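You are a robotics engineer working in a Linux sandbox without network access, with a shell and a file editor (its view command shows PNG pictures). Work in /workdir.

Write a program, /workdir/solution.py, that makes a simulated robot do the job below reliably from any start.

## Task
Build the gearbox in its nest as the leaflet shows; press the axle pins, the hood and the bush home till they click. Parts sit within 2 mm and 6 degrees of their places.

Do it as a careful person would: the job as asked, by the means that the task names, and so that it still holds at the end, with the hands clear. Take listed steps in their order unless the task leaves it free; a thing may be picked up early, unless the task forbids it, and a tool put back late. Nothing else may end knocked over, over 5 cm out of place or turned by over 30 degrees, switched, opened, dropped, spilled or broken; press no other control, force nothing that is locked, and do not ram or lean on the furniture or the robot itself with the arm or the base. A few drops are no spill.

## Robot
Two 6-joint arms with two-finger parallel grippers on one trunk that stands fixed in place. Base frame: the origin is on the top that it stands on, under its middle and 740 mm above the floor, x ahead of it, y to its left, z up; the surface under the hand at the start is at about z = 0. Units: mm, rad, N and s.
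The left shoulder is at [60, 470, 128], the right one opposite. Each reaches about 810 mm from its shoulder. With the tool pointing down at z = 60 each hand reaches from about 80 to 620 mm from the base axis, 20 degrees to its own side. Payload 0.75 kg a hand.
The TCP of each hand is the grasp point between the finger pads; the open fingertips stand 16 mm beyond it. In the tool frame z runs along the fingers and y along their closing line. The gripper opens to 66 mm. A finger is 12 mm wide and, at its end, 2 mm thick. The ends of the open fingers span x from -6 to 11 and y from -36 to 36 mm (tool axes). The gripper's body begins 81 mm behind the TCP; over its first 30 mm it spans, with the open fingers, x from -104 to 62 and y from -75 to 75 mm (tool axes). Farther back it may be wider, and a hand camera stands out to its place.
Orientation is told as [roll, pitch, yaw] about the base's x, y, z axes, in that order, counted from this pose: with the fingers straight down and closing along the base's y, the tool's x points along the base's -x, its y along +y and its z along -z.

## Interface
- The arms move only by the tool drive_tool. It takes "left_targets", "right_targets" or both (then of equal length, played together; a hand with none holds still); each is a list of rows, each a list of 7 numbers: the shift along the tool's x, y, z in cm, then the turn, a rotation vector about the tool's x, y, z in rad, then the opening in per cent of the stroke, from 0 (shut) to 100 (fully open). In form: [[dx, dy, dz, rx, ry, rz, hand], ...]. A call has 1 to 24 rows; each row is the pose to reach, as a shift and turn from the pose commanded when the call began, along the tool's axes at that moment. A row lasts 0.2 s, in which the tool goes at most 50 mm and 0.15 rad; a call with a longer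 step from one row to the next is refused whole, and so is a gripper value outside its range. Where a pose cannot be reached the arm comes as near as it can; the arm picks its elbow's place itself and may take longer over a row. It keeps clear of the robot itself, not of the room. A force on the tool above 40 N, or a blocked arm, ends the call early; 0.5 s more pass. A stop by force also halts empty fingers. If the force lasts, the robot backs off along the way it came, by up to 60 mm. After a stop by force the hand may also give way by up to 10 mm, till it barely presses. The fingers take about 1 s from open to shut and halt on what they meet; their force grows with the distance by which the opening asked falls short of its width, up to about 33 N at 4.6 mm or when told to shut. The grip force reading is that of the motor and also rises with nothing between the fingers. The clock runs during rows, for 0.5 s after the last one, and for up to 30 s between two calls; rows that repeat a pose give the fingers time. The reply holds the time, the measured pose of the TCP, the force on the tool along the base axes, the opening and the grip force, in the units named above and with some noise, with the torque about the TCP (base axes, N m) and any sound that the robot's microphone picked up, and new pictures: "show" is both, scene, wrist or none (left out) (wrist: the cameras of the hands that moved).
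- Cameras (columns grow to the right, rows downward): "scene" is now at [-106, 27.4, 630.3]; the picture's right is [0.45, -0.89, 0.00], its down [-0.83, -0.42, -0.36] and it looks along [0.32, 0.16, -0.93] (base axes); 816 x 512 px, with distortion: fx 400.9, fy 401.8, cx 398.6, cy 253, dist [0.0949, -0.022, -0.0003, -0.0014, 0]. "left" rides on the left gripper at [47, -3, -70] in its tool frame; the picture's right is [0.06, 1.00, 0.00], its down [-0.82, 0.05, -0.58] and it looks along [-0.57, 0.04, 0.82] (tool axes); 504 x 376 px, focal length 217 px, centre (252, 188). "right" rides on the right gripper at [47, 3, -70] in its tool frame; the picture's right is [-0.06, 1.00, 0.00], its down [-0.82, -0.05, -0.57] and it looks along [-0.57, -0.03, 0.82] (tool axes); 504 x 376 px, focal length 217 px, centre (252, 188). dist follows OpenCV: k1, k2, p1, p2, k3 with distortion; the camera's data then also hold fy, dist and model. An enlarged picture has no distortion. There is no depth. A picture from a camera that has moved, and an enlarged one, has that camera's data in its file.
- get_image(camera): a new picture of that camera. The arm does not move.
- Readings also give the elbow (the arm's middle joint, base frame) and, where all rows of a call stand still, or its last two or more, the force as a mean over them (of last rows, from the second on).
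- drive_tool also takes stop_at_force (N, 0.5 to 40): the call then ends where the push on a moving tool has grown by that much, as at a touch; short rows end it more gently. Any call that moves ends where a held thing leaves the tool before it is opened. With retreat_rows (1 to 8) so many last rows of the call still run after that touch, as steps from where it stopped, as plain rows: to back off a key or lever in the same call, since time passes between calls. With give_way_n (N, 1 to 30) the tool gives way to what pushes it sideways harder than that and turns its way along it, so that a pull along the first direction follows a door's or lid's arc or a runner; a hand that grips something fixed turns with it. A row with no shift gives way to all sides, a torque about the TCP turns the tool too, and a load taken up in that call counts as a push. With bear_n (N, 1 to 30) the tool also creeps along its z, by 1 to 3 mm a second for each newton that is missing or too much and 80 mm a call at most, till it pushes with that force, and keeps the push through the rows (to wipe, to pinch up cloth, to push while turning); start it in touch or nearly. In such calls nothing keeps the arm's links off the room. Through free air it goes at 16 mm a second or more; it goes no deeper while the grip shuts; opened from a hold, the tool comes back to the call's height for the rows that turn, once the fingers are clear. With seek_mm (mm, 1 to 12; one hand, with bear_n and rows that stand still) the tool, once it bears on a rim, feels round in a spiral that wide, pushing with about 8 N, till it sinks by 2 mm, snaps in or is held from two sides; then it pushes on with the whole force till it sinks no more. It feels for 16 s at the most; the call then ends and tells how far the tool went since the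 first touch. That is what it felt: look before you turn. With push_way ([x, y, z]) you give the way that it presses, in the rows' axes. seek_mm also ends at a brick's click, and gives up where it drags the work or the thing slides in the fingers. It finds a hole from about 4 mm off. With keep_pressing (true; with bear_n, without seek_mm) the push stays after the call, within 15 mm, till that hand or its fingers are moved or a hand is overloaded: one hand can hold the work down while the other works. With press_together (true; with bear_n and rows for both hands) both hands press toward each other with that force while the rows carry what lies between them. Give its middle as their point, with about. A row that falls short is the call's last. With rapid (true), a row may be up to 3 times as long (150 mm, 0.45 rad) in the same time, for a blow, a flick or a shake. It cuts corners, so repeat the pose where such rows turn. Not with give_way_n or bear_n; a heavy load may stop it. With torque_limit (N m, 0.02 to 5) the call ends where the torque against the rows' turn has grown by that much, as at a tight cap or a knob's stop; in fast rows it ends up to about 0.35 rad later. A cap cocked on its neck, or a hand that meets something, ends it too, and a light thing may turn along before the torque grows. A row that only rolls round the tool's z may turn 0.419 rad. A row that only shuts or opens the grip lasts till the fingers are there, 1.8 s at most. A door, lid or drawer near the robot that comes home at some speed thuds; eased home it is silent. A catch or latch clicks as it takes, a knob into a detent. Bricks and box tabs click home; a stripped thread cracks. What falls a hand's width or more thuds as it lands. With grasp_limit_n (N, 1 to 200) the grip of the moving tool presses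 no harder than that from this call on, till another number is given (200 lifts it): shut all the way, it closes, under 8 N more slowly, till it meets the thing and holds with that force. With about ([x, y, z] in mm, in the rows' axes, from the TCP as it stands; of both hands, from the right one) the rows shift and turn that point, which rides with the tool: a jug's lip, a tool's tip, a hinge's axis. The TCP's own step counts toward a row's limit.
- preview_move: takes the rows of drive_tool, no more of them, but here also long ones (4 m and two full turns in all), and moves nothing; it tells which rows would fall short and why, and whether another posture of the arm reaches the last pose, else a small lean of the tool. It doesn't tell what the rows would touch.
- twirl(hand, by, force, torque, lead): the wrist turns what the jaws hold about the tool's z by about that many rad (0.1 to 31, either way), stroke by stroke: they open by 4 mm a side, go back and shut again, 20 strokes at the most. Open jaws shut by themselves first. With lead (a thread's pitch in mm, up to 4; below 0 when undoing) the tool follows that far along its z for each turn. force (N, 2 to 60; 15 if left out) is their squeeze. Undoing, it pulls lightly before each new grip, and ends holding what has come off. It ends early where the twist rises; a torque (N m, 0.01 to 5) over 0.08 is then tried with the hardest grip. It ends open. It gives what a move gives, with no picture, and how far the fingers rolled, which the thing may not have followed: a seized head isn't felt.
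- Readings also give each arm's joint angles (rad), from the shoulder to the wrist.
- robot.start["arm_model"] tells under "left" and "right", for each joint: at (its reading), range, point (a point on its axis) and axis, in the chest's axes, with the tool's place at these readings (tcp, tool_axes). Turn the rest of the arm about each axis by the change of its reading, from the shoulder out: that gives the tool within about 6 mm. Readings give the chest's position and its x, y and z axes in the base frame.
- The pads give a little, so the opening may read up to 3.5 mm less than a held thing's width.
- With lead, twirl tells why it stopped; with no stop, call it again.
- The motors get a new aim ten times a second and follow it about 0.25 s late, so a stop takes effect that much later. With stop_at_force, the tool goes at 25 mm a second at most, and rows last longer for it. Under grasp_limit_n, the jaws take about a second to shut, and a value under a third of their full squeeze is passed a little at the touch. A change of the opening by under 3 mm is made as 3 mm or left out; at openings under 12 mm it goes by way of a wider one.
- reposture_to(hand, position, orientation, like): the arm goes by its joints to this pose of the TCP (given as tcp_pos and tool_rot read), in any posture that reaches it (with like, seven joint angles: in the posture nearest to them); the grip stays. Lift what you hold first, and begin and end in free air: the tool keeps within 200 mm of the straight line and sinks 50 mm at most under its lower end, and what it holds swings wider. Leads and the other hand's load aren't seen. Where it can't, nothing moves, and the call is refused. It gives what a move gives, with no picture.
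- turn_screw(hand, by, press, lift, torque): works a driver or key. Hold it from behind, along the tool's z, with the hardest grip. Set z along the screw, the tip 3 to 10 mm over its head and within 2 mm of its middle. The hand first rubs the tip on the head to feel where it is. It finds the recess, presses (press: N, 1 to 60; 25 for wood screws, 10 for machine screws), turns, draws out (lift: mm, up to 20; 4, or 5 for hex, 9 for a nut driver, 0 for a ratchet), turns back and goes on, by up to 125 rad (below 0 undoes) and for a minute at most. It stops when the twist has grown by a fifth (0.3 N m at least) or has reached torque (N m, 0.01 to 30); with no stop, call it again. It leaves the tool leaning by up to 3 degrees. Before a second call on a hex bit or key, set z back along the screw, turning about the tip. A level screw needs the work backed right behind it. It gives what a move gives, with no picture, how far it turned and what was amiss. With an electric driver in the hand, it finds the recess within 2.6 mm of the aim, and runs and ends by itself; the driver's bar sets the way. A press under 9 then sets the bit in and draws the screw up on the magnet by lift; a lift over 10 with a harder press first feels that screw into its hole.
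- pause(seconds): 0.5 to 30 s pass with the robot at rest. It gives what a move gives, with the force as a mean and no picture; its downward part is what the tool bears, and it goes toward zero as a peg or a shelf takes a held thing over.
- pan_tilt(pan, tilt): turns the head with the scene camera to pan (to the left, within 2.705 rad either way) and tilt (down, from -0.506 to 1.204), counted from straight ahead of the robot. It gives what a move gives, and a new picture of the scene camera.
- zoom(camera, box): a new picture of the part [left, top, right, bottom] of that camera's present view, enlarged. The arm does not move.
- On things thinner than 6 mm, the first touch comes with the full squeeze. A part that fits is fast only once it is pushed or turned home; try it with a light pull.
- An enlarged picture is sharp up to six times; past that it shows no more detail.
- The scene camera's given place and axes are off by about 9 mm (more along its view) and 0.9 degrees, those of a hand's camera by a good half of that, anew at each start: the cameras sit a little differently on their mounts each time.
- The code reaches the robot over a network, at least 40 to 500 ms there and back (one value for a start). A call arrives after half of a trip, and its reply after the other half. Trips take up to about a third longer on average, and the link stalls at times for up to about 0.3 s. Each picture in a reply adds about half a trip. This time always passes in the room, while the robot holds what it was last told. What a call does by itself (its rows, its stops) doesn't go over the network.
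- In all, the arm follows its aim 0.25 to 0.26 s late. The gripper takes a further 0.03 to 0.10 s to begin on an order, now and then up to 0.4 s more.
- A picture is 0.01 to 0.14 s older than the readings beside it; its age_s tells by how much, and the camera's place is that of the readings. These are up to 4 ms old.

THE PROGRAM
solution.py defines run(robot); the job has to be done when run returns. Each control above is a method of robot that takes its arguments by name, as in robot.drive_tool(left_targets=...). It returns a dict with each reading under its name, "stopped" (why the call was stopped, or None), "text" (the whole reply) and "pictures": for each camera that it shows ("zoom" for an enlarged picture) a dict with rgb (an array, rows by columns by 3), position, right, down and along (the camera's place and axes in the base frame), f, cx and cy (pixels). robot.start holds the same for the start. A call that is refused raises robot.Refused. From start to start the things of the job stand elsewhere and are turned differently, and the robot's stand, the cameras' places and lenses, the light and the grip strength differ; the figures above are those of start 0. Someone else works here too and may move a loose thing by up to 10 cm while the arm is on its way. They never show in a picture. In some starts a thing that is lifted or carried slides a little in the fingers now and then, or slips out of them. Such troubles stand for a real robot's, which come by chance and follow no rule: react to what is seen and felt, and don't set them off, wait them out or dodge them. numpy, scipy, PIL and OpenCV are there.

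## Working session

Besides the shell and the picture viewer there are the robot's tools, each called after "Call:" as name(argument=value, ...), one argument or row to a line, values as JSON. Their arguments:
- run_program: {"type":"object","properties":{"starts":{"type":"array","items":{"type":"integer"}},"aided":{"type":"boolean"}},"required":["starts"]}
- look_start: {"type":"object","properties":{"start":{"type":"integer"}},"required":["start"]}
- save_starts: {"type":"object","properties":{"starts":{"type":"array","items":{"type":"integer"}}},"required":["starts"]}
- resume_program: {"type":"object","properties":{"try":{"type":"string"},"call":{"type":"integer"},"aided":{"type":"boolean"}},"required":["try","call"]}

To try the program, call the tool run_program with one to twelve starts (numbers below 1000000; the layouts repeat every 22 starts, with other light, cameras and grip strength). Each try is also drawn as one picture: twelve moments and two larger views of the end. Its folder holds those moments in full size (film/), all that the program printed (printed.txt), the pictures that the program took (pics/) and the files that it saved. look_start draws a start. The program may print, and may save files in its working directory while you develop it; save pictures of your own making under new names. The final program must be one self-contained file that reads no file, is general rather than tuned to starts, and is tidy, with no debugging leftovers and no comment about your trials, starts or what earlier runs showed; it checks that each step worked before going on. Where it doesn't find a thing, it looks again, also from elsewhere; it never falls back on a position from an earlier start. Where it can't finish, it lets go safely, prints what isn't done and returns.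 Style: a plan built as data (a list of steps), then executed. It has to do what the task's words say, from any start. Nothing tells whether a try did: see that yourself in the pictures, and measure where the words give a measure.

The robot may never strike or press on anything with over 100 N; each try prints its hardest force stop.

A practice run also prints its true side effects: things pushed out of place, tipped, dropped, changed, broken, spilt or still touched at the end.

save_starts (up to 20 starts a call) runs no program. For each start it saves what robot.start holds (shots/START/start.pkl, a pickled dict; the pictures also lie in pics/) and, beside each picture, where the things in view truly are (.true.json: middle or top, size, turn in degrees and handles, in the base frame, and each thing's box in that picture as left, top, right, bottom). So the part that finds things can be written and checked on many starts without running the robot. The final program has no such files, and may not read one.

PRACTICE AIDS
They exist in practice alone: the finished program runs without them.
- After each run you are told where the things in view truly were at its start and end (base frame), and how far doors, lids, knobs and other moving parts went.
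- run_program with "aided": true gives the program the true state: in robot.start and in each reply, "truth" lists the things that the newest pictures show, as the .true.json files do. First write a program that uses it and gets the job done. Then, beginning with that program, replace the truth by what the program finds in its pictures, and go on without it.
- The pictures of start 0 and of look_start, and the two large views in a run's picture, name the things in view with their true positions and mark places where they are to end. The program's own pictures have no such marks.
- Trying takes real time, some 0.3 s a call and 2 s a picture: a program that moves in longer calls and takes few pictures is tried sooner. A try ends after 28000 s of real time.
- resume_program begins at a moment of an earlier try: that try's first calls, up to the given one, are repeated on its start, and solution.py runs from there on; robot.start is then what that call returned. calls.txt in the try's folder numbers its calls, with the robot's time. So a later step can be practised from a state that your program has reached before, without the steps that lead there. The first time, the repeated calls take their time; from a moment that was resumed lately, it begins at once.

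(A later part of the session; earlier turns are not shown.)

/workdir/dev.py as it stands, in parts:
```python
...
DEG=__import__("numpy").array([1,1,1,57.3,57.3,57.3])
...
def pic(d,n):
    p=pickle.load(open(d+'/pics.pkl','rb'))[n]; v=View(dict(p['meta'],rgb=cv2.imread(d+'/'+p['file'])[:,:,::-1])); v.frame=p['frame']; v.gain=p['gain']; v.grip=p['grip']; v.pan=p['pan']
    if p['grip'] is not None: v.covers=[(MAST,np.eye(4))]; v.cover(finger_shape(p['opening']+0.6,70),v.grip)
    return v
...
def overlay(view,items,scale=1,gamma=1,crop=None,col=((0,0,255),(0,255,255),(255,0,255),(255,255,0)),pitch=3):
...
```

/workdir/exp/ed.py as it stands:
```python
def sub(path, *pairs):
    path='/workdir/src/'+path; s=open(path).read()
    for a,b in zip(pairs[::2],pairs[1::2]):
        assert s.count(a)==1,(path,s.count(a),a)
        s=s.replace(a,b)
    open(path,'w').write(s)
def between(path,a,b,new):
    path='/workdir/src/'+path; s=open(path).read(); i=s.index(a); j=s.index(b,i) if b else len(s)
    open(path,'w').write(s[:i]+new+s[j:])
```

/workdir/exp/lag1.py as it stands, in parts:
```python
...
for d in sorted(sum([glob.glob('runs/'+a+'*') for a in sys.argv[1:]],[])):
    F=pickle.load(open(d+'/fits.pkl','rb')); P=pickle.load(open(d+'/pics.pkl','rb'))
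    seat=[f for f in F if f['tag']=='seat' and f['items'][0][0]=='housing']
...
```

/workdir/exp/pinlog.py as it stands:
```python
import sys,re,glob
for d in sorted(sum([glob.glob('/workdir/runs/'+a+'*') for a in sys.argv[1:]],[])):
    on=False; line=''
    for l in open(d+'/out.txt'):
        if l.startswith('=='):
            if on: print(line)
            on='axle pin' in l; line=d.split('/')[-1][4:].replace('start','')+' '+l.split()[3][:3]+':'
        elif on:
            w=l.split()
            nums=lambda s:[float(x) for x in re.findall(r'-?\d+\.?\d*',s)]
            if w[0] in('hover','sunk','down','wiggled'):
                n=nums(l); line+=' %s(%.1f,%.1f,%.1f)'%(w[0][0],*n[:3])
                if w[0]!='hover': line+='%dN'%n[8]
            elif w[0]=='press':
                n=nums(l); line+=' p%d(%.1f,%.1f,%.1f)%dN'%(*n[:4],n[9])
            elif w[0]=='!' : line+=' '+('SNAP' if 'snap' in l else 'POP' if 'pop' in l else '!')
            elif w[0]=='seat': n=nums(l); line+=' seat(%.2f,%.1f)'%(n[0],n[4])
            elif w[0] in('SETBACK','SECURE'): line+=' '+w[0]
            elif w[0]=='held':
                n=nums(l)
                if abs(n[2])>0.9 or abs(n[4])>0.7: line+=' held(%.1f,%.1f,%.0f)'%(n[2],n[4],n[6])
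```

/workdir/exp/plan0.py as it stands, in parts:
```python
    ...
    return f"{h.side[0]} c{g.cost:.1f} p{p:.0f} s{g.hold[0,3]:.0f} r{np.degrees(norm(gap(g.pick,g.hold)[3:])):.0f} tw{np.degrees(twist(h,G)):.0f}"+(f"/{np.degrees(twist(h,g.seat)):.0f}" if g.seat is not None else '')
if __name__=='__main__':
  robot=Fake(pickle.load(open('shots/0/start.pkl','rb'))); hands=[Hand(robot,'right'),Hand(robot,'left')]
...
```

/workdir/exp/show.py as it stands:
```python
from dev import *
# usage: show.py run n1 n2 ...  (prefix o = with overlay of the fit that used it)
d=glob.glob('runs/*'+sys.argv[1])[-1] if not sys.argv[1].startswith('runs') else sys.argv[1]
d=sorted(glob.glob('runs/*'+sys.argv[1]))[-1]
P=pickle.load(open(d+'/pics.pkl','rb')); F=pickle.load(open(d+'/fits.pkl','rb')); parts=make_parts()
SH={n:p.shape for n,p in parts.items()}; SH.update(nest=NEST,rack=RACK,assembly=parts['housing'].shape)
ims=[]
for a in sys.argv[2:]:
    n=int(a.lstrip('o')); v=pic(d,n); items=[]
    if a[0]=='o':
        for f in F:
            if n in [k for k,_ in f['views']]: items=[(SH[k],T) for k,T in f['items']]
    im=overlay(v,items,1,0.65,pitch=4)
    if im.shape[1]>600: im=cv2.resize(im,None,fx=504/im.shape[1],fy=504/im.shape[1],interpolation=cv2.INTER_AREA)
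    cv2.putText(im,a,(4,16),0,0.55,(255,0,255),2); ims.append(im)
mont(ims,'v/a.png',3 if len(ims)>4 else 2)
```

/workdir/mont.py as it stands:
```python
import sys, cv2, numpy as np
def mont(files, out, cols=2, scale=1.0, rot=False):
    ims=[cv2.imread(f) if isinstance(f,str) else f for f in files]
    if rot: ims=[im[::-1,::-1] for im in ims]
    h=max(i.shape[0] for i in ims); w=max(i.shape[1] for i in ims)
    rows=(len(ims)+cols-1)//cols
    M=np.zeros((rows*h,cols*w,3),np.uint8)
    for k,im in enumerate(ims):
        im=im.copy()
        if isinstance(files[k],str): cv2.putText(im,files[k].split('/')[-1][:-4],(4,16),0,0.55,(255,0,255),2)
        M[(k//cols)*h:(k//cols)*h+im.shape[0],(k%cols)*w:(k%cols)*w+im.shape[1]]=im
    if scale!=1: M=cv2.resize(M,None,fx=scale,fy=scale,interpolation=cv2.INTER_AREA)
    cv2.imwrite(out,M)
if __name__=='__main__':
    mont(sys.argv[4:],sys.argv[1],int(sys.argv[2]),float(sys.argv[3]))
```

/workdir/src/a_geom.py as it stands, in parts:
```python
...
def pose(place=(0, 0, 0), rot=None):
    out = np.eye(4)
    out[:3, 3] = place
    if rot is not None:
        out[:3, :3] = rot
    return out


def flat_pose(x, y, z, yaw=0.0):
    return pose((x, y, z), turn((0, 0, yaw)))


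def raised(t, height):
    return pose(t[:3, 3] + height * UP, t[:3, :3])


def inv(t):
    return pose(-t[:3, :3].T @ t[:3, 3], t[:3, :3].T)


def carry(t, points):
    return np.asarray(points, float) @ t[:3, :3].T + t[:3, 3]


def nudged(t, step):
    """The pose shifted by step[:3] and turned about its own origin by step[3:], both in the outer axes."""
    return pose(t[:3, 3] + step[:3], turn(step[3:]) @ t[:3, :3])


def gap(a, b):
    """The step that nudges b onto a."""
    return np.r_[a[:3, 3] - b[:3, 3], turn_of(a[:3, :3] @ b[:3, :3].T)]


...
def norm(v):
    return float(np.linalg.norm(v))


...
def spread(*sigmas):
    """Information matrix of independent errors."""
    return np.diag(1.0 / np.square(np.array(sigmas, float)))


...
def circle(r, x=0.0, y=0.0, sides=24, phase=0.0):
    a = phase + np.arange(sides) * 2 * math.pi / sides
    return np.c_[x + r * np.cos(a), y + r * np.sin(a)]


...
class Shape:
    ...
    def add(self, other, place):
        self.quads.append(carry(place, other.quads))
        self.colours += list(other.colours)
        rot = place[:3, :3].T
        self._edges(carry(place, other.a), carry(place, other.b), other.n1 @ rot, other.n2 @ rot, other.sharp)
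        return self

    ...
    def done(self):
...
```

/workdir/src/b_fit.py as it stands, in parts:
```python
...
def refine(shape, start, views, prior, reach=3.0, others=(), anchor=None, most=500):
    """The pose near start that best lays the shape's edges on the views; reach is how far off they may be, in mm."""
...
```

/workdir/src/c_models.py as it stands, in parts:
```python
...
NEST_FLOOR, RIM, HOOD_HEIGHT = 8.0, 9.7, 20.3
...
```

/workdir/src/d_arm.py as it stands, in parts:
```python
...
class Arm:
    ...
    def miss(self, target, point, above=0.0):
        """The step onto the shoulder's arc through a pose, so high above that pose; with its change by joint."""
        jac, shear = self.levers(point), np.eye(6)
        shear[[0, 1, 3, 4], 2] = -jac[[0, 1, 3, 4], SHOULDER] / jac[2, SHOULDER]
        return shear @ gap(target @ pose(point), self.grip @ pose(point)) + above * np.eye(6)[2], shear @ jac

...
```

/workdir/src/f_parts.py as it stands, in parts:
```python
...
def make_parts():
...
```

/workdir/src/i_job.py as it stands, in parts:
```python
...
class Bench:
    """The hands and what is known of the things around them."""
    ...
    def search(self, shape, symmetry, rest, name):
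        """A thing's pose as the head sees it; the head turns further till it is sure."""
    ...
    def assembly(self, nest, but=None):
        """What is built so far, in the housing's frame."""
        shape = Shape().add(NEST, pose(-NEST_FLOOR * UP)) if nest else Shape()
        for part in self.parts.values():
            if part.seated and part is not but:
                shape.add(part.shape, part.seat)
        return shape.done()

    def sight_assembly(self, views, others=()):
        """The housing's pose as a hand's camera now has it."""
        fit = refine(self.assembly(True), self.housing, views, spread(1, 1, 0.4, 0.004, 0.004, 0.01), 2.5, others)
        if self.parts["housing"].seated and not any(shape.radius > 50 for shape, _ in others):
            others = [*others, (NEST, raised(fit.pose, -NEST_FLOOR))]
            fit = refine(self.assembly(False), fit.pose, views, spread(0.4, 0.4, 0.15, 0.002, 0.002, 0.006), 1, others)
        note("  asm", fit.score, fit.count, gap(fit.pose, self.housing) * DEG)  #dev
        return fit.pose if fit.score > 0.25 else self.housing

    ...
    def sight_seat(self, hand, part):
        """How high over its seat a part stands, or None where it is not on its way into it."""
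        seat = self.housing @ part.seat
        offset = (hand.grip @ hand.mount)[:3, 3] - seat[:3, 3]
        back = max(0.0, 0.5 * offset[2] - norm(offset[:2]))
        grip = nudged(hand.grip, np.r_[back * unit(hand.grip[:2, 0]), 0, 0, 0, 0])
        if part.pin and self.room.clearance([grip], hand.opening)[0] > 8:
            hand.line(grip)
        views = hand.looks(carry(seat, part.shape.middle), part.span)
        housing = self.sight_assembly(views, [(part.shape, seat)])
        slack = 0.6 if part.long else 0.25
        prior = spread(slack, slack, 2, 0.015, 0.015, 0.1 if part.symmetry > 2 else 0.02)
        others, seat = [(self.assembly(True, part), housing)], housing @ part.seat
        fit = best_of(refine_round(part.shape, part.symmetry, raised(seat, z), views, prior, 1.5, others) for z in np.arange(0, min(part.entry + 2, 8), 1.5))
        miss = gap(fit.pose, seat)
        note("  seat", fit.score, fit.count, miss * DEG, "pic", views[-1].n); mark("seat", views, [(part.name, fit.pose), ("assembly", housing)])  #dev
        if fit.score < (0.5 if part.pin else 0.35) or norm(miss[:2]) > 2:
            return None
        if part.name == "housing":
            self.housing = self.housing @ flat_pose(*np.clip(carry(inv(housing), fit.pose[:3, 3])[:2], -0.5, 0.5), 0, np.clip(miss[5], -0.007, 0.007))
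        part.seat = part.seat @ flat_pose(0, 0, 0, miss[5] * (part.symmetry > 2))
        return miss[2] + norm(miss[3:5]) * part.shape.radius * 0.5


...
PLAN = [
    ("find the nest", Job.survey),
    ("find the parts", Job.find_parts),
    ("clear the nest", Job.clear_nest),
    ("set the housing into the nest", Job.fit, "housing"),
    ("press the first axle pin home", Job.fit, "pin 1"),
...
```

Call:
run_program(
  starts=[105,106,107,108,109,112],
)

```text
start 105: the program ran to its end; ended at 855 s after 617 calls; force stops 0; side effects: none; picture: runs/031_start105/film.png
truly, at the start (base frame, mm): gear housing middle [352.0, -164.0, 15.0], turned -15.0 degrees; white gear middle [171.0, 262.0, 18.0], turned 82.0 degrees; yellow gear middle [179.0, 322.0, 18.0], turned 82.0 degrees; red gear middle [163.0, 203.0, 18.0], turned 82.0 degrees; output gear middle [45.0, 293.0, 13.0], turned -123.0 degrees; worm motor middle [190.0, -288.0, 12.0], turned 77.0 degrees; motor driver board middle [295.0, -47.0, 7.0], turned 158.0 degrees; gearbox hood middle [-128.0, 216.0, 10.0], turned -161.0 degrees; output bush middle [279.0, 91.0, 6.0], turned -68.0 degrees; gear parts board middle [126.0, 268.0, 9.0], turned 82.0 degrees; housing parts board middle [102.0, -221.0, 6.0], turned 118.0 degrees
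truly, at the end (base frame, mm): gear housing middle [130.0, 20.0, 23.0], turned 90.0 degrees; output gear middle [130.0, 63.0, 38.0], turned -85.0 degrees; gearbox hood middle [130.0, 20.0, 28.0], turned 90.0 degrees; output bush middle [131.0, 63.0, 42.0], turned -83.0 degrees; gear parts board middle [127.0, 266.0, 9.0], turned 83.0 degrees; housing parts board middle [102.0, -221.0, 6.0], turned 118.0 degrees
The gearbox is built.

start 106: the program ran to its end; ended at 823 s after 709 calls; force stops 0; side effects: none; picture: runs/031_start106/film.png
truly, at the start (base frame, mm): gear housing middle [101.0, -212.0, 20.0], turned 23.0 degrees; white gear middle [225.0, 279.0, 18.0], turned 79.0 degrees; yellow gear middle [237.0, 338.0, 18.0], turned 79.0 degrees; red gear middle [214.0, 220.0, 18.0], turned 79.0 degrees; output gear middle [104.0, 78.0, 24.0], turned -66.0 degrees; worm motor middle [244.0, -17.0, 8.0], turned 134.0 degrees; motor driver board middle [141.0, -64.0, 17.0], turned -123.0 degrees; gearbox hood middle [-197.0, 204.0, 10.0], turned 11.0 degrees; output bush middle [186.0, -307.0, 11.0], turned -129.0 degrees; housing parts board middle [156.0, -248.0, 6.0], turned 109.0 degrees; gear parts board middle [181.0, 287.0, 9.0], turned 79.0 degrees
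truly, at the end (base frame, mm): gear housing middle [130.0, 20.0, 23.0], turned 90.0 degrees; output gear middle [130.0, 62.0, 38.0], turned -61.0 degrees; gearbox hood middle [130.0, 20.0, 28.0], turned 90.0 degrees; output bush middle [131.0, 63.0, 42.0], turned -8.0 degrees; gear parts board middle [182.0, 286.0, 9.0], turned 79.0 degrees; housing parts board middle [156.0, -248.0, 6.0], turned 109.0 degrees
The gearbox is built.

start 107: the program ran to its end; ended at 1600 s after 1363 calls; force stops 0; side effects: none; picture: runs/031_start107/film.png
truly, at the start (base frame, mm): gear housing middle [34.0, -148.0, 20.0], turned 9.0 degrees; white gear middle [236.0, 299.0, 18.0], turned 104.0 degrees; yellow gear middle [221.0, 357.0, 18.0], turned 104.0 degrees; red gear middle [251.0, 241.0, 18.0], turned 104.0 degrees; output gear middle [90.0, 127.0, 14.0], turned -17.0 degrees; worm motor middle [311.0, -336.0, 8.0], turned -1.0 degrees; motor driver board middle [93.0, -297.0, 12.0], turned 166.0 degrees; gearbox hood middle [-66.0, 225.0, 10.0], turned 55.0 degrees; output bush middle [192.0, 147.0, 6.0], turned -154.0 degrees; gear parts board middle [192.0, 288.0, 9.0], turned 104.0 degrees; housing parts board middle [70.0, -215.0, 6.0], turned 79.0 degrees
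truly, at the end (base frame, mm): gear housing middle [130.0, 20.0, 23.0], turned 90.0 degrees; white gear middle [237.0, 298.0, 18.0], turned 105.0 degrees; yellow gear middle [221.0, 356.0, 18.0], turned 105.0 degrees; red gear middle [252.0, 240.0, 18.0], turned 105.0 degrees; output gear middle [90.0, 127.0, 14.0], turned -17.0 degrees; worm motor middle [139.0, -14.0, 19.0], turned 90.0 degrees; motor driver board middle [237.0, -11.0, 7.0], turned -180.0 degrees; axle pin middle [122.0, 41.0, 23.0], turned 90.0 degrees; gearbox hood middle [-66.0, 225.0, 10.0], turned 55.0 degrees; output bush middle [192.0, 147.0, 6.0], turned -154.0 degrees; gear parts board middle [194.0, 286.0, 9.0], turned 105.0 degrees; housing parts board middle [70.0, -215.0, 6.0], turned 79.0 degrees
Setback: the housing does not go home
Setback: the driver board does not enter its seat
Setback: the driver board does not enter its seat
Setback: the driver board does not enter its seat
Setback: the driver board does not enter its seat
Setback: the driver board does not enter its seat
Not done: set the driver board on its studs; put the white gear on its pin; put the yellow gear on its pin; put the red gear on its pin; put the output gear on its shaft; press the hood home; press the bush home

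start 108: the program ran to its end; ended at 743 s after 650 calls; force stops 0; side effects: none; picture: runs/031_start108/film.png
truly, at the start (base frame, mm): gear housing middle [11.0, -246.0, 20.0], turned -116.0 degrees; white gear middle [147.0, 237.0, 18.0], turned 97.0 degrees; yellow gear middle [140.0, 296.0, 18.0], turned 97.0 degrees; red gear middle [155.0, 177.0, 18.0], turned 97.0 degrees; output gear middle [262.0, 207.0, 10.0], turned 110.0 degrees; worm motor middle [317.0, -186.0, 8.0], turned 2.0 degrees; motor driver board middle [37.0, -124.0, 12.0], turned 20.0 degrees; gearbox hood middle [-114.0, 218.0, 10.0], turned 19.0 degrees; output bush middle [283.0, 99.0, 6.0], turned -25.0 degrees; gear parts board middle [103.0, 231.0, 9.0], turned 97.0 degrees; housing parts board middle [82.0, -203.0, 6.0], turned 84.0 degrees
truly, at the end (base frame, mm): gear housing middle [130.0, 20.0, 23.0], turned 90.0 degrees; output gear middle [130.0, 63.0, 38.0], turned 79.0 degrees; gearbox hood middle [130.0, 20.0, 28.0], turned 90.0 degrees; output bush middle [131.0, 63.0, 42.0], turned -39.0 degrees; gear parts board middle [102.0, 229.0, 9.0], turned 98.0 degrees; housing parts board middle [82.0, -203.0, 6.0], turned 84.0 degrees
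Setback: the bush has moved
The gearbox is built.

start 109: the program ran to its end; ended at 996 s after 679 calls; force stops 0; side effects: none; picture: runs/031_start109/film.png
truly, at the start (base frame, mm): gear housing middle [163.0, -209.0, 20.0], turned -57.0 degrees; white gear middle [186.0, 151.0, 18.0], turned 60.0 degrees; yellow gear middle [216.0, 203.0, 18.0], turned 60.0 degrees; red gear middle [156.0, 99.0, 18.0], turned 60.0 degrees; output gear middle [107.0, -3.0, 23.0], turned 1.0 degrees; worm motor middle [20.0, -261.0, 8.0], turned -149.0 degrees; motor driver board middle [186.0, -44.0, 7.0], turned 143.0 degrees; gearbox hood middle [-92.0, 268.0, 10.0], turned 59.0 degrees; output bush middle [274.0, -20.0, 6.0], turned -175.0 degrees; housing parts board middle [191.0, -246.0, 6.0], turned 121.0 degrees; gear parts board middle [147.0, 173.0, 9.0], turned 60.0 degrees
truly, at the end (base frame, mm): gear housing middle [80.0, -30.0, 23.0], turned 90.0 degrees; output gear middle [81.0, 13.0, 38.0], turned -80.0 degrees; gearbox hood middle [80.0, -30.0, 28.0], turned 90.0 degrees; output bush middle [82.0, 13.0, 42.0], turned 157.0 degrees; housing parts board middle [191.0, -246.0, 6.0], turned 121.0 degrees; gear parts board middle [146.0, 174.0, 9.0], turned 60.0 degrees
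The gearbox is built.

start 112: the program ran to its end; ended at 1030 s after 643 calls; force stops 0; side effects: none; picture: runs/031_start112/film.png
truly, at the start (base frame, mm): gear housing middle [189.0, -81.0, 18.0], turned -11.0 degrees; white gear middle [227.0, 273.0, 18.0], turned 116.0 degrees; yellow gear middle [201.0, 327.0, 18.0], turned 116.0 degrees; red gear middle [252.0, 219.0, 18.0], turned 116.0 degrees; output gear middle [-167.0, 278.0, 10.0], turned -92.0 degrees; worm motor middle [72.0, -267.0, 9.0], turned 73.0 degrees; motor driver board middle [74.0, -99.0, 12.0], turned 44.0 degrees; gearbox hood middle [-47.0, 317.0, 10.0], turned 67.0 degrees; output bush middle [-35.0, 91.0, 6.0], turned 97.0 degrees; gear parts board middle [186.0, 254.0, 9.0], turned 116.0 degrees; housing parts board middle [58.0, -158.0, 6.0], turned 88.0 degrees
truly, at the end (base frame, mm): gear housing middle [80.0, 70.0, 23.0], turned 90.0 degrees; output gear middle [81.0, 112.0, 38.0], turned 60.0 degrees; gearbox hood middle [80.0, 70.0, 28.0], turned 90.0 degrees; output bush middle [82.0, 113.0, 42.0], turned 54.0 degrees; gear parts board middle [186.0, 254.0, 9.0], turned 116.0 degrees; housing parts board middle [58.0, -158.0, 6.0], turned 88.0 degrees
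The gearbox is built.
```

```bash
cd /workdir && python3 exp/pinlog.py 031 | cut -c1-220; grep -v "settle\|creep\|plan\|search\|other\|nest\| asm" runs/031_start107/out.txt | sed -n 1,48p | cut -c1-150
```

```text
105 fir: h(0.5,-1.5,6.1) s(0.2,0.3,2.0)6N d(0.1,0.1,1.9)12N SNAP p6(-0.1,0.4,0.8)18N
105 sec: h(-0.1,-0.9,11.0) s(0.4,-0.8,5.3)6N d(0.4,-0.8,2.5)8N SNAP p6(0.3,-0.9,0.4)13N
105 thi: h(0.3,-0.5,14.9) s(0.1,-0.1,10.3)4N d(-0.1,-0.1,4.6)8N p6(0.2,-0.1,4.1)11N SNAP p11(-0.1,0.6,-0.1)19N
106 fir: h(1.3,-0.6,4.9) s(1.8,-0.1,3.6)10N h(-0.2,-0.2,4.2) s(-0.1,-0.2,0.8)1N d(0.0,-0.7,0.7)9N SNAP p6(1.0,-0.6,0.9)14N
106 sec: h(-0.3,-0.5,10.2) s(-0.4,0.3,6.0)6N d(-0.3,-0.4,3.7)10N SNAP p6(0.8,-0.7,0.3)12N
106 thi: h(0.8,-0.9,13.7) s(-0.2,0.2,10.3)2N d(-0.1,-0.6,4.2)9N SNAP p6(0.9,-0.2,1.0)9N
107 fir: h(0.0,0.2,5.2) s(-0.0,0.7,1.3)6N d(0.1,0.2,1.2)8N SNAP p6(2.3,1.5,-0.1)17N
107 sec: h(0.3,-0.7,10.9) s(0.7,-0.9,6.1)6N SNAP d(0.6,-0.7,-0.7)15N
107 thi: h(0.1,0.1,14.1) s(0.3,0.3,10.6)4N d(0.5,-0.3,4.3)8N SNAP p6(2.7,1.9,-0.3)10N
108 fir: h(-0.9,-0.6,6.0) s(-1.0,0.8,0.9)7N d(-0.9,0.4,0.9)12N SNAP p6(-0.2,0.8,0.1)13N
108 sec: h(0.6,-0.6,9.5) s(0.8,-0.8,6.0)8N SNAP d(1.0,-0.8,0.5)13N
108 thi: h(-0.1,-1.0,13.9) s(-0.0,-0.1,10.7)1N d(0.4,-1.1,4.5)11N p6(1.2,-0.4,3.7)13N SNAP p11(1.2,0.9,-0.7)17N
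109 fir: h(0.3,0.0,5.7) s(0.4,-0.5,1.3)9N d(0.6,-1.1,1.0)12N SNAP p6(1.5,-1.3,0.0)18N
109 sec: h(0.0,-1.0,10.0) s(0.1,-0.9,6.1)7N d(0.1,-0.8,3.9)9N SNAP p6(1.7,-0.7,-0.4)12N
109 thi: h(0.4,-0.2,13.4) s(0.2,0.4,10.7)1N d(0.3,0.1,8.5)7N p6(1.9,1.3,3.9)10N SNAP p11(2.2,1.4,-0.4)18N
112 fir: h(-0.2,-0.5,5.9) s(-0.1,-0.2,2.1)10N d(-0.1,-1.5,1.8)14N SNAP p6(-0.8,-1.8,-0.1)18N
112 sec: held(1.1,0.1,0) h(0.2,-0.1,9.6) s(-0.0,0.4,5.7)7N SNAP d(-0.0,0.4,0.5)16N
112 thi: h(0.1,-0.3,13.2) s(0.1,-0.1,10.3)1N d(0.2,-0.1,4.9)9N p6(0.5,-1.0,2.4)9N SNAP p11(0.6,-0.1,-0.6)18N
  res [1.64 1.53 0.41 0.34 0.2  0.13]
== find the parts call 53 clock 81.0
  sight housing [0.44 0.44 0.44] 0.57 0.43 [  33.54 -145.45    3.43] 0.25 [ 1.91 -1.76  0.43  0.07 -0.2   0.21] pic 41
  again 0.64 [ 0.3  -0.36  0.34  0.1   0.11 -0.05] pic 44
  shut 57.0 [ 0.84  0.6   0.6   0.46 -0.07 -0.23]
  held 0.56 1000 [-0.07 -0.05 -0.15 -0.18  0.25 -0.24] pic 46
  held 0.57 1000 [-0.08 -0.03  0.16  0.07 -0.06  0.01] pic 48
  hover [-0.19  0.79  7.45  0.51 -0.23 -0.09] entry 5.9 (0, 0)
  sunk [ 0.02  0.33  1.78 -0.01 -0.26 -0.1 ] [0.5 0.3 3.9]
  down [-0.36  0.43  0.18 -0.01 -0.26 -0.11] [ -0.7 -12.    9.6]
  seat 0.5 1000 [-1.1  -0.95  2.43 -1.1   1.29  0.02] pic 50
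  seat 0.49 1000 [-0.36 -1.12  6.9  -0.39 -0.13  0.05] pic 54
  press 6 [ -2.06  -6.54 -16.21  -3.24   0.27  -0.23] [-1.  -2.1  2. ]
  seat 0.46 1000 [-0.94 -0.25  1.7  -1.86  1.27 -0.23] pic 58
SETBACK the housing does not go home
  sight housing [0.41 0.41 0.41] 0.45 0.35 [127.68  23.52   8.7 ] 1.82 [ 0.5   1.19 -1.94 -1.6   0.88 -0.09] pic 59
  again 0.44 [ 0.08 -0.41 -0.11  0.71  0.52  0.16] pic 62
  shut 57.0 [ 0.14 -0.25 -0.01 -0.06 -0.12  0.15]
  held 0.58 1000 [-0.94 -0.18  1.66  0.7  -0.73  0.05] pic 64
  held 0.57 1000 [ 0.02  0.04 -0.14 -0.15  0.   -0.03] pic 66
  hover [-0.03  0.02  6.36  0.38  0.18  0.03] entry 5.9 (0, 0)
  sunk [ 0.52 -0.08  2.95  0.1   0.05  0.08] [-1.6 -9.1  1. ]
  down [0.28 0.87 0.21 0.15 0.27 0.12] [-1.3 -9.5  6.8]
  seat 0.45 1000 [-0.31 -0.14  3.45 -0.15  1.74  0.19] pic 68
  seat 0.47 1000 [ 0.29  0.63  0.1  -0.44  1.09  0.26] pic 72
== press the first axle pin home call 208 clock 294.5
  sight rack 0.67 pin 0.84 [167.4  249.44   4.48] [-0.9   0.27  3.17  0.36  0.49  0.12] pic 92
  again 0.92 [-0.17  0.01  0.2   0.06  0.04 -0.01] pic 95
  shut 2.7 [-1.02 -0.6   0.84 -0.09  0.51 -0.1 ]
  held 0.74 79 [-0.19 -0.08  0.08  0.23  0.32  0.  ] pic 97
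  held 0.77 79 [ 0.02  0.03  0.01 -0.05  0.07  0.  ] pic 99
  hover [0.01 0.22 5.24 0.14 0.44 0.11] entry 4.05 (0, 0)
  sunk [-0.02  0.69  1.27  0.43  0.46  0.09] [-0.2 -1.6  6.7]
  down [0.06 0.22 1.16 0.31 0.46 0.08] [-1.   5.4  8.4]
   ! 274 drive_tool None snap []
  press 6 [ 2.33  1.5  -0.07  0.28  1.01  0.13] [-0.7 -4.7 17.4]
== press the second axle pin home call 278 clock 365.4
  sight rack 0.82 pin 0.85 [167.65 248.71   4.26] [ 0.39 -0.71 -0.46 -0.23 -0.    0.27] pic 102
  again 0.9 [0.25 0.01 0.2  0.1  0.1  0.06] pic 105
  shut 2.7 [ 0.26 -0.87  0.2   0.04 -0.24 -0.34]
  held 0.77 72 [ 0.08  0.08  0.09 -0.22  0.31  0.  ] pic 107
  held 0.67 72 [0.02 0.01 0.01 0.01 0.02 0.  ] pic 109
  hover [ 0.29 -0.66 10.86  0.   -0.46  0.03] entry 8.8 (0, 0)
  sunk [ 0.65 -0.9   6.09  0.31 -0.48  0.01] [-1.3  5.7  6. ]
   ! 316 drive_tool None snap []
  down [ 0.62 -0.71 -0.66  1.01 -0.44 -0.06] [-2.6 15.  15. ]
== press the third axle pin home call 322 clock 412.6
  sight rack 0.65 pin 0.8 [169.1  247.96   4.1 ] [ 0.94 -0.81 -0.57 -0.21 -0.21  0.35] pic 112
```

```bash
cd /workdir && ./r exp/show.py 031_start107 o50 o54 o68 o72; grep -n "driver" runs/031_start107/out.txt | head; awk '/== lay the motor/,0' runs/031_start107/out.txt | grep -v "settle\|creep\|search\|other" | sed -n 1,44p | cut -c1-150
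```

```text
18:  search driver board [0.62 0.64] [  90.27 -293.02    2.33] 165.15 0.73
314:== set the driver board on its studs call 414 clock 512.5
316:  sight driver board [0.5 0.5 0.5] 0.74 0.46 [  90.88 -292.86    3.26] 0.24 [ 0.61  0.16  0.93  0.12 -0.54  0.68] pic 132
506:SETBACK the driver board does not enter its seat
511:  sight driver board [0.6 0.6 0.6] 0.78 0.61 [235.76  -4.88  -0.  ] 0.09 [ 0.08  0.41  0.42  0.83 -0.39  0.04] pic 160
692:SETBACK the driver board does not enter its seat
698:  sight driver board [0.61 0.61 0.61] 0.78 0.62 [235.49  -4.06  -0.33] 0.05 [-0.21 -0.06  0.26  0.31 -0.27 -0.34] pic 188
853:SETBACK the driver board does not enter its seat
858:  sight driver board [0.61 0.6  0.6 ] 0.78 0.62 [234.26  -4.67  -0.35] 0.12 [-0.62 -0.37  0.23  0.13 -0.09  0.26] pic 216
1028:SETBACK the driver board does not enter its seat
== lay the motor into its pocket call 373 clock 468.3
  plan right 1.32 pitch 0.0 shift [0. 0.] twist [-30.67   9.59]
  sight motor [0.36 0.36 0.35] 0.73 0.57 [ 301.35 -334.81    0.1 ] 0.58 [ 3.15 -2.24 -0.11  0.39 -0.3  -0.29] pic 122
  plan right 1.32 pitch 0.0 shift [0. 0.] twist [-30.23   9.59]
  again 0.7 [ 0.2  -0.08 -0.35 -0.01 -0.17 -0.01] pic 125
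  shut 18.6 [-1.03  0.22 -0.14 -0.26  0.18  0.13]
  held 0.68 684 [ 0.87 -0.22  0.1   0.37 -0.27 -0.92] pic 127
  asm 0.52 651 [ 2.3   1.6  -0.04  0.11  0.21 -0.42]
  held 0.69 686 [ 0.15  0.03 -0.21 -0.07  0.23 -0.09] pic 129
  asm 0.52 697 [ 2.1   1.46 -0.04  0.05  0.34 -0.38]
  hover [ 0.02  0.6   6.77 -0.04 -0.23 -0.01] entry 5.6 (0, 0)
  sunk [-0.13 -0.09  2.52 -0.55 -0.14  0.05] [ 0.3 -3.3  3.1]
  down [-0.14  0.54  0.9  -0.43 -0.25  0.15] [ -1.4 -13.9   8.2]
  asm 0.5 869 [ 2.36  1.65  0.08  0.03  0.22 -0.44]
  seat 0.74 602 [-0.1  -0.14  1.41  0.02 -0.33  0.35] pic 131
== set the driver board on its studs call 414 clock 512.5
  plan right 0.82 pitch 0.0 shift [0. 0.] twist [ -5.12 -83.36]
  sight driver board [0.5 0.5 0.5] 0.74 0.46 [  90.88 -292.86    3.26] 0.24 [ 0.61  0.16  0.93  0.12 -0.54  0.68] pic 132
  plan right 0.72 pitch 0.0 shift [0. 0.] twist [ -4.27 -83.36]
  again 0.69 [ 0.61  0.05  0.01 -0.04  0.09 -0.02] pic 135
  shut 10.6 [-0.02  0.13 -0.1   0.31 -0.15  0.09]
  held 0.62 396 [-0.18 -0.25  1.24 -0.79  3.39 -0.46] pic 137
  asm 0.37 600 [ 0.09 -1.01  0.18  0.15 -0.14 -0.5 ]
  held 0.66 439 [ 0.6   0.16 -2.44  0.8  -4.25  0.12] pic 139
  asm 0.39 557 [ 0.5  -0.31 -0.45  0.35  0.16  0.08]
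  hover [ 0.21  1.02  7.36 -1.   -4.63 -0.89] entry 5.1 (0, 0)
  sunk [ 0.1   1.62  6.98 -0.77 -4.52 -0.84] [-1.1 -7.2 12.5]
  held 0.65 432 [ 0.13  0.03 -0.15 -0.4   0.3   0.54] pic 141
  asm 0.38 581 [ 0.06 -0.51 -0.1  -0.06 -0.18 -0.47]
  hover [0.18 0.56 6.65 0.13 0.63 0.08] entry 5.1 (0, 0)
  sunk [ 0.15  0.69  5.86 -0.1   0.68  0.08] [ -1.6 -11.2   6.9]
  held 0.63 433 [-0.21  0.03  0.17 -0.04 -0.4  -0.34] pic 143
  asm 0.37 570 [ 0.17 -0.47  0.04 -0.1  -0.11 -0.52]
  hover [-0.81  0.83  6.89 -0.01  0.22  0.66] entry 5.1 (-0.8, 0)
  sunk [-1.05  0.66  5.52 -0.25  0.32  0.66] [-1.4 -4.9  8.8]
  held 0.64 435 [ 0.41  0.   -0.21  0.06  1.25  0.25] pic 145
  asm 0.4 567 [-0.12 -0.45  0.08 -0.03 -0.05 -0.48]
  hover [ 0.57  0.97  7.27 -0.31  1.23  0.08] entry 5.1 (0.8, 0)
  sunk [ 0.42  0.71  5.9  -0.54  1.34  0.07] [-1.7 -8.9  6.7]
  held 0.62 430 [-0.39 -0.03  0.12  0.11 -1.41 -0.24] pic 147
  asm 0.39 560 [ 0.13 -0.36 -0.16 -0.01 -0.15 -0.46]
  hover [-0.22  0.28  6.34 -1.14 -1.    0.08] entry 5.1 (0, 0)
  sunk [-0.21  0.38  6.24 -1.14 -1.    0.08] [-0.2 -7.7  8.8]
  held 0.62 427 [-0.05  0.03  0.1   0.02  0.06 -0.38] pic 149
```

View /workdir/v/a.png

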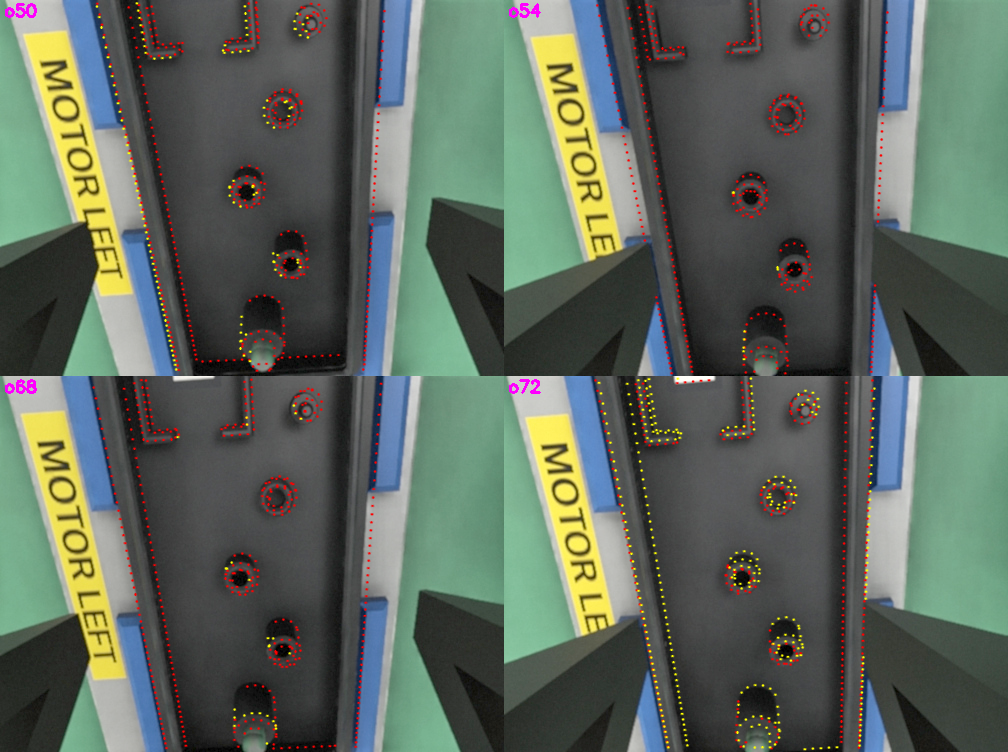

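```bash
cd /workdir && cat > exp/show2.py <<'E'
from dev import *
d=sorted(glob.glob('runs/*'+sys.argv[1]))[-1]; F=pickle.load(open(d+'/fits.pkl','rb')); parts=make_parts()
SH={n:p.shape for n,p in parts.items()}
txt=open(d+'/out.txt').read().split('\n')
import re
nest=[l for l in txt if l.startswith('  nest [')][0]; x=np.array(re.search(r'\[([^\]]*)\]',nest)[1].split(),float); yaw=float(re.search(r'\] (\S+) ',nest)[1])
H=raised(flat_pose(*x,math.radians(yaw)),8)
ims=[]
for a in sys.argv[2:]:
    n=int(a); v=pic(d,n); items=[]
    for f in F:
        if n in [k for k,_ in f['views']]: items=[(SH[k],T) for k,T in f['items']]
    i=[k for k,l in enumerate(txt) if l.endswith('pic %d'%(n|1)) or l.endswith('pic %d'%n)][0]
    g=[l for l in txt[i:] if l.startswith('  asm')][0]; g=np.array(re.search(r'\[([^\]]*)\]',g)[1].split(),float)/DEG
    items+=[(SH['housing'],nudged(H,g))]
    im=overlay(v,items,1,0.55,pitch=4); cv2.putText(im,a,(4,16),0,0.55,(255,0,255),2); ims.append(im)
mont(ims,'v/a.png',2)
E
./r exp/show2.py 031_start107 140 141 145 149
```

```text
(no output)
```

View /workdir/v/a.png

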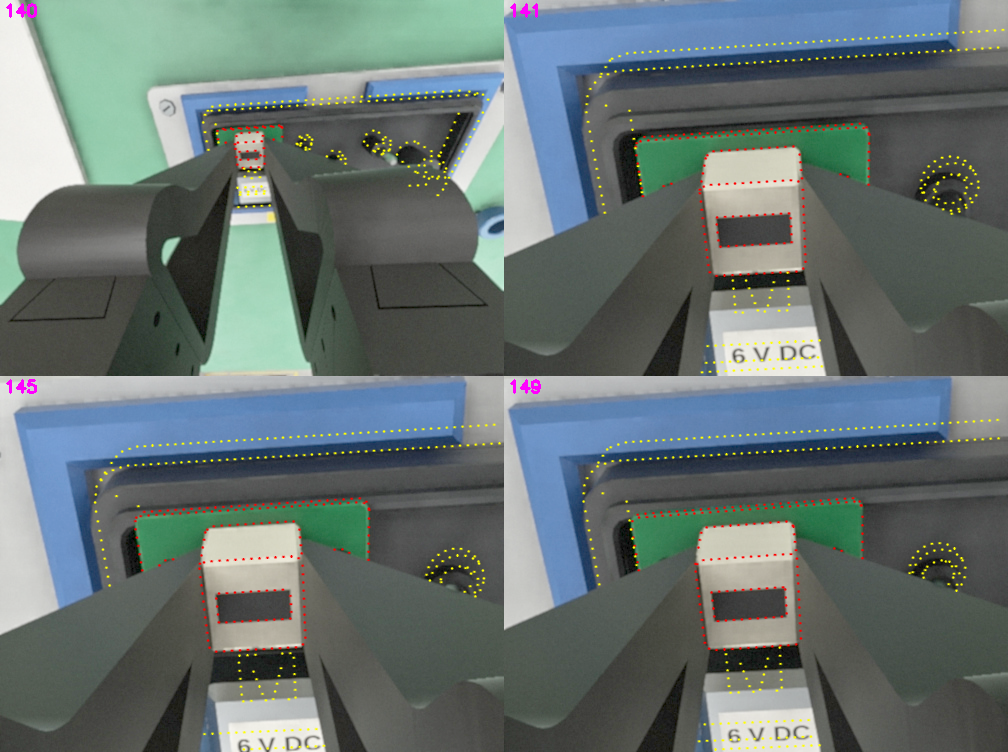

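```bash
cd /workdir && grep -h "  res" runs/03*/out.txt runs/028*/out.txt | tr '\n' ' ' ; cat > exp/asm.py <<'E'
from dev import *
import re
ORDER=[s[2] for s in PLAN if len(s)>2]
def cases(pat):
    for d in sorted(glob.glob('runs/'+pat)):
        F=pickle.load(open(d+'/fits.pkl','rb')); txt=open(d+'/out.txt').read().split('\n')
        nest=[l for l in txt if l.startswith('  nest [')][0]; x=np.array(re.search(r'\[([^\]]*)\]',nest)[1].split(),float); yaw=float(re.search(r'\] (\S+) ',nest)[1])
        H=raised(flat_pose(*x,math.radians(yaw)),8); done=set()
        for f in F:
            n,T=f['items'][0]
            if f['tag']=='held' and n not in done:
                b=Bench.__new__(Bench); b.parts=make_parts(); b.housing=H
                if norm(gap(T,H@b.parts[n].seat)[:2])>12: continue
                done.add(n)
                for k in ORDER[:ORDER.index(n)]: b.parts[k].seated=True
                views=[pic(d,k) for k,_ in f['views']]
                yield d[5:]+' '+n,b,views,[(b.parts[n].shape,T)]
if __name__=='__main__':
    rs=np.random.RandomState(0); bad=0; tot=0; t0=time.time()
    for tag,b,views,others in cases(sys.argv[1]):
        H=b.housing; res=[]; seat=b.parts[tag.split(' ',1)[1]].seat
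        for k in range(5):
            b.housing=nudged(H,np.r_[(2.2*np.array([math.cos(k*1.57+.7),math.sin(k*1.57+.7)]) if k else (0,0)),0,0,0,0]); sc=[]
            globals()['note']=None
            Bench.sight_assembly.__globals__['note']=lambda *a: sc.append(a[1])
            res.append(np.r_[gap(b.sight_assembly(views,others)@seat,H@seat)[:3],sc[-1]])
        res=np.array(res); best=res[np.argmax(res[:,3])]; off=np.linalg.norm(res[:,:2]-best[:2],axis=1); bad+=(off>0.7).sum(); tot+=5
        if off.max()>0.7: print(tag,best,'off',off,res[:,3])
    print('bad',bad,'of',tot,time.time()-t0)
E
./r exp/asm.py '031*'
```

```text
  res [0.83 0.62 0.35 0.17 0.33 0.04]   res [1.33 1.59 0.32 0.25 0.5  0.08]   res [1.64 1.53 0.41 0.34 0.2  0.13]   res [1.19 1.24 0.31 0.2  0.38 0.15]   res [1.53 0.69 0.58 0.28 0.52 0.07]   res [1.97 0.79 0.39 0.31 0.8  0.2 ]   res [1.55 1.41 0.34 0.13 0.44 0.18]   res [1.24 1.07 0.3  0.37 0.49 0.2 ]   res [1.66 1.46 0.53 0.45 0.4  0.04]   res [1.49 0.85 0.25 0.3  0.31 0.11]   res [0.72 1.1  0.58 0.38 0.47 0.04]   res [1.62 1.73 0.45 0.25 0.37 0.07]   res [2.07 1.41 0.17 0.42 0.38 0.19]   res [1.87 1.25 0.31 0.38 0.37 0.06] 031_start105 pin 3 [0.28 0.48 0.34 0.64] off [0.01 1.53 0.   0.   0.  ] [0.64 0.45 0.64 0.64 0.64]
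031_start105 motor [ 0.77  0.82 -0.02  0.59] off [0.02 0.   1.02 2.24 0.  ] [0.58 0.58 0.39 0.37 0.59]
031_start105 driver board [ 1.36 -0.51  0.69  0.66] off [0.01 1.83 2.02 0.   0.  ] [0.65 0.33 0.35 0.65 0.66]
031_start105 red gear [0.41 0.08 0.17 0.51] off [0.01 1.95 0.   0.01 0.03] [0.51 0.4  0.51 0.5  0.5 ]
031_start105 output gear [0.24 0.7  0.14 0.53] off [0.01 0.   0.03 1.66 0.01] [0.52 0.53 0.52 0.42 0.52]
031_start105 hood [ 0.77 -1.68 -0.04  0.88] off [1.85 4.01 2.47 0.   3.1 ] [0.   0.   0.   0.88 0.84]
031_start106 pin 3 [ 0.62 -0.25  0.34  0.58] off [0.   1.99 0.   0.   0.  ] [0.57 0.38 0.58 0.58 0.58]
031_start106 motor [0.53 0.79 0.01 0.49] off [0.01 0.03 2.26 2.28 0.  ] [0.49 0.48 0.36 0.35 0.49]
031_start106 driver board [0.69 1.39 1.15 0.55] off [0.02 1.89 2.33 1.   0.  ] [0.54 0.32 0.37 0.53 0.55]
031_start106 red gear [ 0.52 -0.56  0.36  0.54] off [0.02 2.29 0.03 0.   2.23] [0.53 0.4  0.54 0.54 0.39]
031_start106 output gear [ 0.57  0.88 -0.09  0.54] off [0.   0.02 3.26 3.23 0.05] [0.54 0.52 0.42 0.41 0.51]
031_start106 hood [ 0.57 -1.68 -0.06  0.8 ] off [1.77 3.9  2.27 0.   3.29] [0.  0.  0.  0.8 0. ]
031_start107 pin 3 [0.87 0.94 0.07 0.68] off [0.   0.   1.07 1.03 0.  ] [0.68 0.68 0.45 0.44 0.68]
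031_start107 driver board [ 1.82 -0.95  0.82  0.6 ] off [0.   4.51 3.41 0.13 1.15] [0.6  0.33 0.37 0.59 0.44]
031_start108 pin 3 [ 0.45  0.94 -0.29  0.67] off [0.   0.   1.27 1.43 0.01] [0.67 0.67 0.44 0.45 0.67]
031_start108 red gear [-0.1   0.94 -0.4   0.52] off [0.   0.02 2.46 2.32 0.02] [0.52 0.51 0.38 0.38 0.5 ]
031_start108 output gear [ 0.53  1.06 -0.17  0.56] off [0.01 0.   3.4  3.29 0.03] [0.55 0.56 0.43 0.43 0.55]
031_start108 hood [ 0.11  0.03 -0.14  0.7 ] off [0.11 0.34 0.87 1.66 0.  ] [0.69 0.68 0.69 0.66 0.7 ]
031_start109 housing [-1.15  0.63  0.54  0.7 ] off [0.01 0.   1.12 2.11 1.31] [0.69 0.7  0.5  0.44 0.62]
031_start109 pin 2 [ 1.43  0.05 -0.1   0.65] off [0.   0.01 2.4  0.   0.  ] [0.65 0.65 0.29 0.65 0.65]
031_start109 pin 3 [ 1.91  1.44 -0.32  0.69] off [0.   0.03 1.25 0.   0.  ] [0.69 0.69 0.38 0.69 0.68]
031_start109 motor [-0.18  1.42  0.18  0.58] off [0.92 0.93 2.28 2.29 0.  ] [0.41 0.42 0.4  0.4  0.58]
031_start109 driver board [0.03 0.62 1.25 0.65] off [0.01 0.02 2.64 2.65 0.  ] [0.65 0.65 0.45 0.45 0.65]
031_start109 yellow gear [ 1.62  0.99 -0.26  0.64] off [0.   1.01 1.77 0.   0.02] [0.64 0.42 0.36 0.63 0.63]
031_start109 red gear [ 1.85  0.99 -0.71  0.6 ] off [0.09 1.64 1.56 0.06 0.  ] [0.6  0.4  0.38 0.59 0.6 ]
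031_start109 output gear [ 2.    1.07 -0.26  0.45] off [0.24 2.35 3.78 1.94 0.  ] [0.44 0.34 0.3  0.34 0.45]
031_start109 hood [ 0.3   1.69 -0.1   0.8 ] off [1.69 0.   2.89 4.18 2.62] [0.79 0.8  0.78 0.73 0.73]
031_start112 pin 1 [-0.99 -0.24 -0.65  0.48] off [0.   0.01 0.01 2.08 2.07] [0.48 0.47 0.47 0.34 0.34]
031_start112 pin 2 [-0.46 -0.94 -0.32  0.55] off [0.   0.03 0.   0.02 2.32] [0.55 0.55 0.55 0.55 0.27]
031_start112 pin 3 [-0.04 -1.04 -0.23  0.6 ] off [0.01 2.21 0.   0.   2.21] [0.6 0.4 0.6 0.6 0.4]
031_start112 motor [ 1.14 -1.36 -1.56  0.47] off [2.66 2.67 2.66 0.   1.79] [0.46 0.47 0.47 0.47 0.45]
031_start112 driver board [-1.35  0.13  0.83  0.56] off [0.02 0.   0.   2.6  3.48] [0.55 0.55 0.56 0.28 0.33]
031_start112 white gear [-0.57 -0.49 -0.64  0.5 ] off [0.03 0.   0.02 0.62 2.41] [0.49 0.5  0.49 0.35 0.35]
031_start112 red gear [-0.45 -0.25 -0.29  0.51] off [0.01 1.89 0.   0.04 1.94] [0.51 0.45 0.51 0.51 0.45]
031_start112 output gear [-0.22 -0.13 -0.1   0.53] off [0.01 1.94 0.   0.02 1.93] [0.5  0.42 0.53 0.51 0.43]
031_start112 hood [ 0.09  1.69 -0.06  0.9 ] off [1.7  0.   3.12 3.63 1.62] [0.   0.9  0.69 0.   0.  ]
031_start112 bush [ 0.53 -0.65  0.87  0.72] off [0.   2.57 0.02 0.02 0.06] [0.72 0.42 0.7  0.7  0.7 ]
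bad 81 of 330 42.55673551559448
```

```bash
cd /workdir && cat > /tmp/p.py <<'E'
from ed import *
sub('i_job.py','''        fit = refine(self.assembly(True), self.housing, views, spread(1, 1, 0.4, 0.004, 0.004, 0.01), 2.5, others)
''','''        shape, prior = self.assembly(True), spread(1.2, 1.2, 0.5, 0.004, 0.004, 0.01)
        starts = [self.housing @ pose((x, y, 0)) for x, y in [(0, 0), *circle(2.2, sides=6)]]
        fits = [refine(shape, start, views, prior, 2, others, self.housing) for start in starts]
        fit = max(fits, key=lambda fit: fit.score * (fit.count + fits[0].count) - 4 * norm(gap(fit.pose, self.housing)[:2]) ** 2)
''','''            self.housing = self.housing @ flat_pose(*np.clip(carry(inv(housing), fit.pose[:3, 3])[:2], -0.5, 0.5), 0, np.clip(miss[5], -0.007, 0.007))
''','''            shift = np.clip(carry(inv(housing), fit.pose[:3, 3])[:2], -0.4, 0.4)
            self.housing = self.nest @ flat_pose(*shift, NEST_FLOOR, np.clip(miss[5], -0.006, 0.006))
''')
E
./r /tmp/p.py; ./r exp/asm.py '031*'
```

```text
031_start105 motor [ 0.77  0.82 -0.03  0.59] off [0.57 0.   1.01 0.01 0.  ] [0.53 0.59 0.39 0.58 0.59]
031_start105 hood [ 0.8   1.42 -0.07  0.84] off [1.43 2.23 3.77 3.1  0.  ] [0.82 0.   0.   0.84 0.84]
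031_start106 driver board [0.35 0.71 2.74 0.61] off [0.77 0.77 0.   0.75 0.01] [0.55 0.55 0.61 0.55 0.61]
031_start106 hood [ 0.56 -1.67 -0.06  0.8 ] off [1.77 3.9  2.26 0.   2.89] [0.   0.   0.   0.8  0.79]
031_start106 bush [-0.64 -0.45  0.4   0.66] off [0.01 0.07 0.02 1.82 0.  ] [0.66 0.65 0.66 0.6  0.66]
031_start108 housing [ 1.23  3.21 -2.51  0.7 ] off [2.97 2.96 2.99 3.   0.  ] [0.68 0.68 0.68 0.68 0.7 ]
031_start108 hood [ 0.1   0.01 -0.15  0.71] off [0.08 0.72 0.93 1.28 0.  ] [0.69 0.69 0.69 0.68 0.71]
031_start109 housing [-1.14  0.64  0.54  0.69] off [0.   0.04 0.02 1.31 0.02] [0.69 0.69 0.69 0.62 0.69]
031_start109 motor [-0.18  1.41  0.15  0.61] off [0.9  0.91 0.91 0.92 0.  ] [0.41 0.41 0.42 0.42 0.61]
031_start109 hood [ 0.28  1.69 -0.13  0.81] off [1.04 0.   2.84 2.91 0.31] [0.79 0.81 0.79 0.79 0.78]
031_start112 hood [ 0.09  1.69 -0.07  0.9 ] off [1.69 0.   3.1  3.39 1.62] [0.89 0.9  0.89 0.66 0.  ]
bad 32 of 330 218.74019598960876
```

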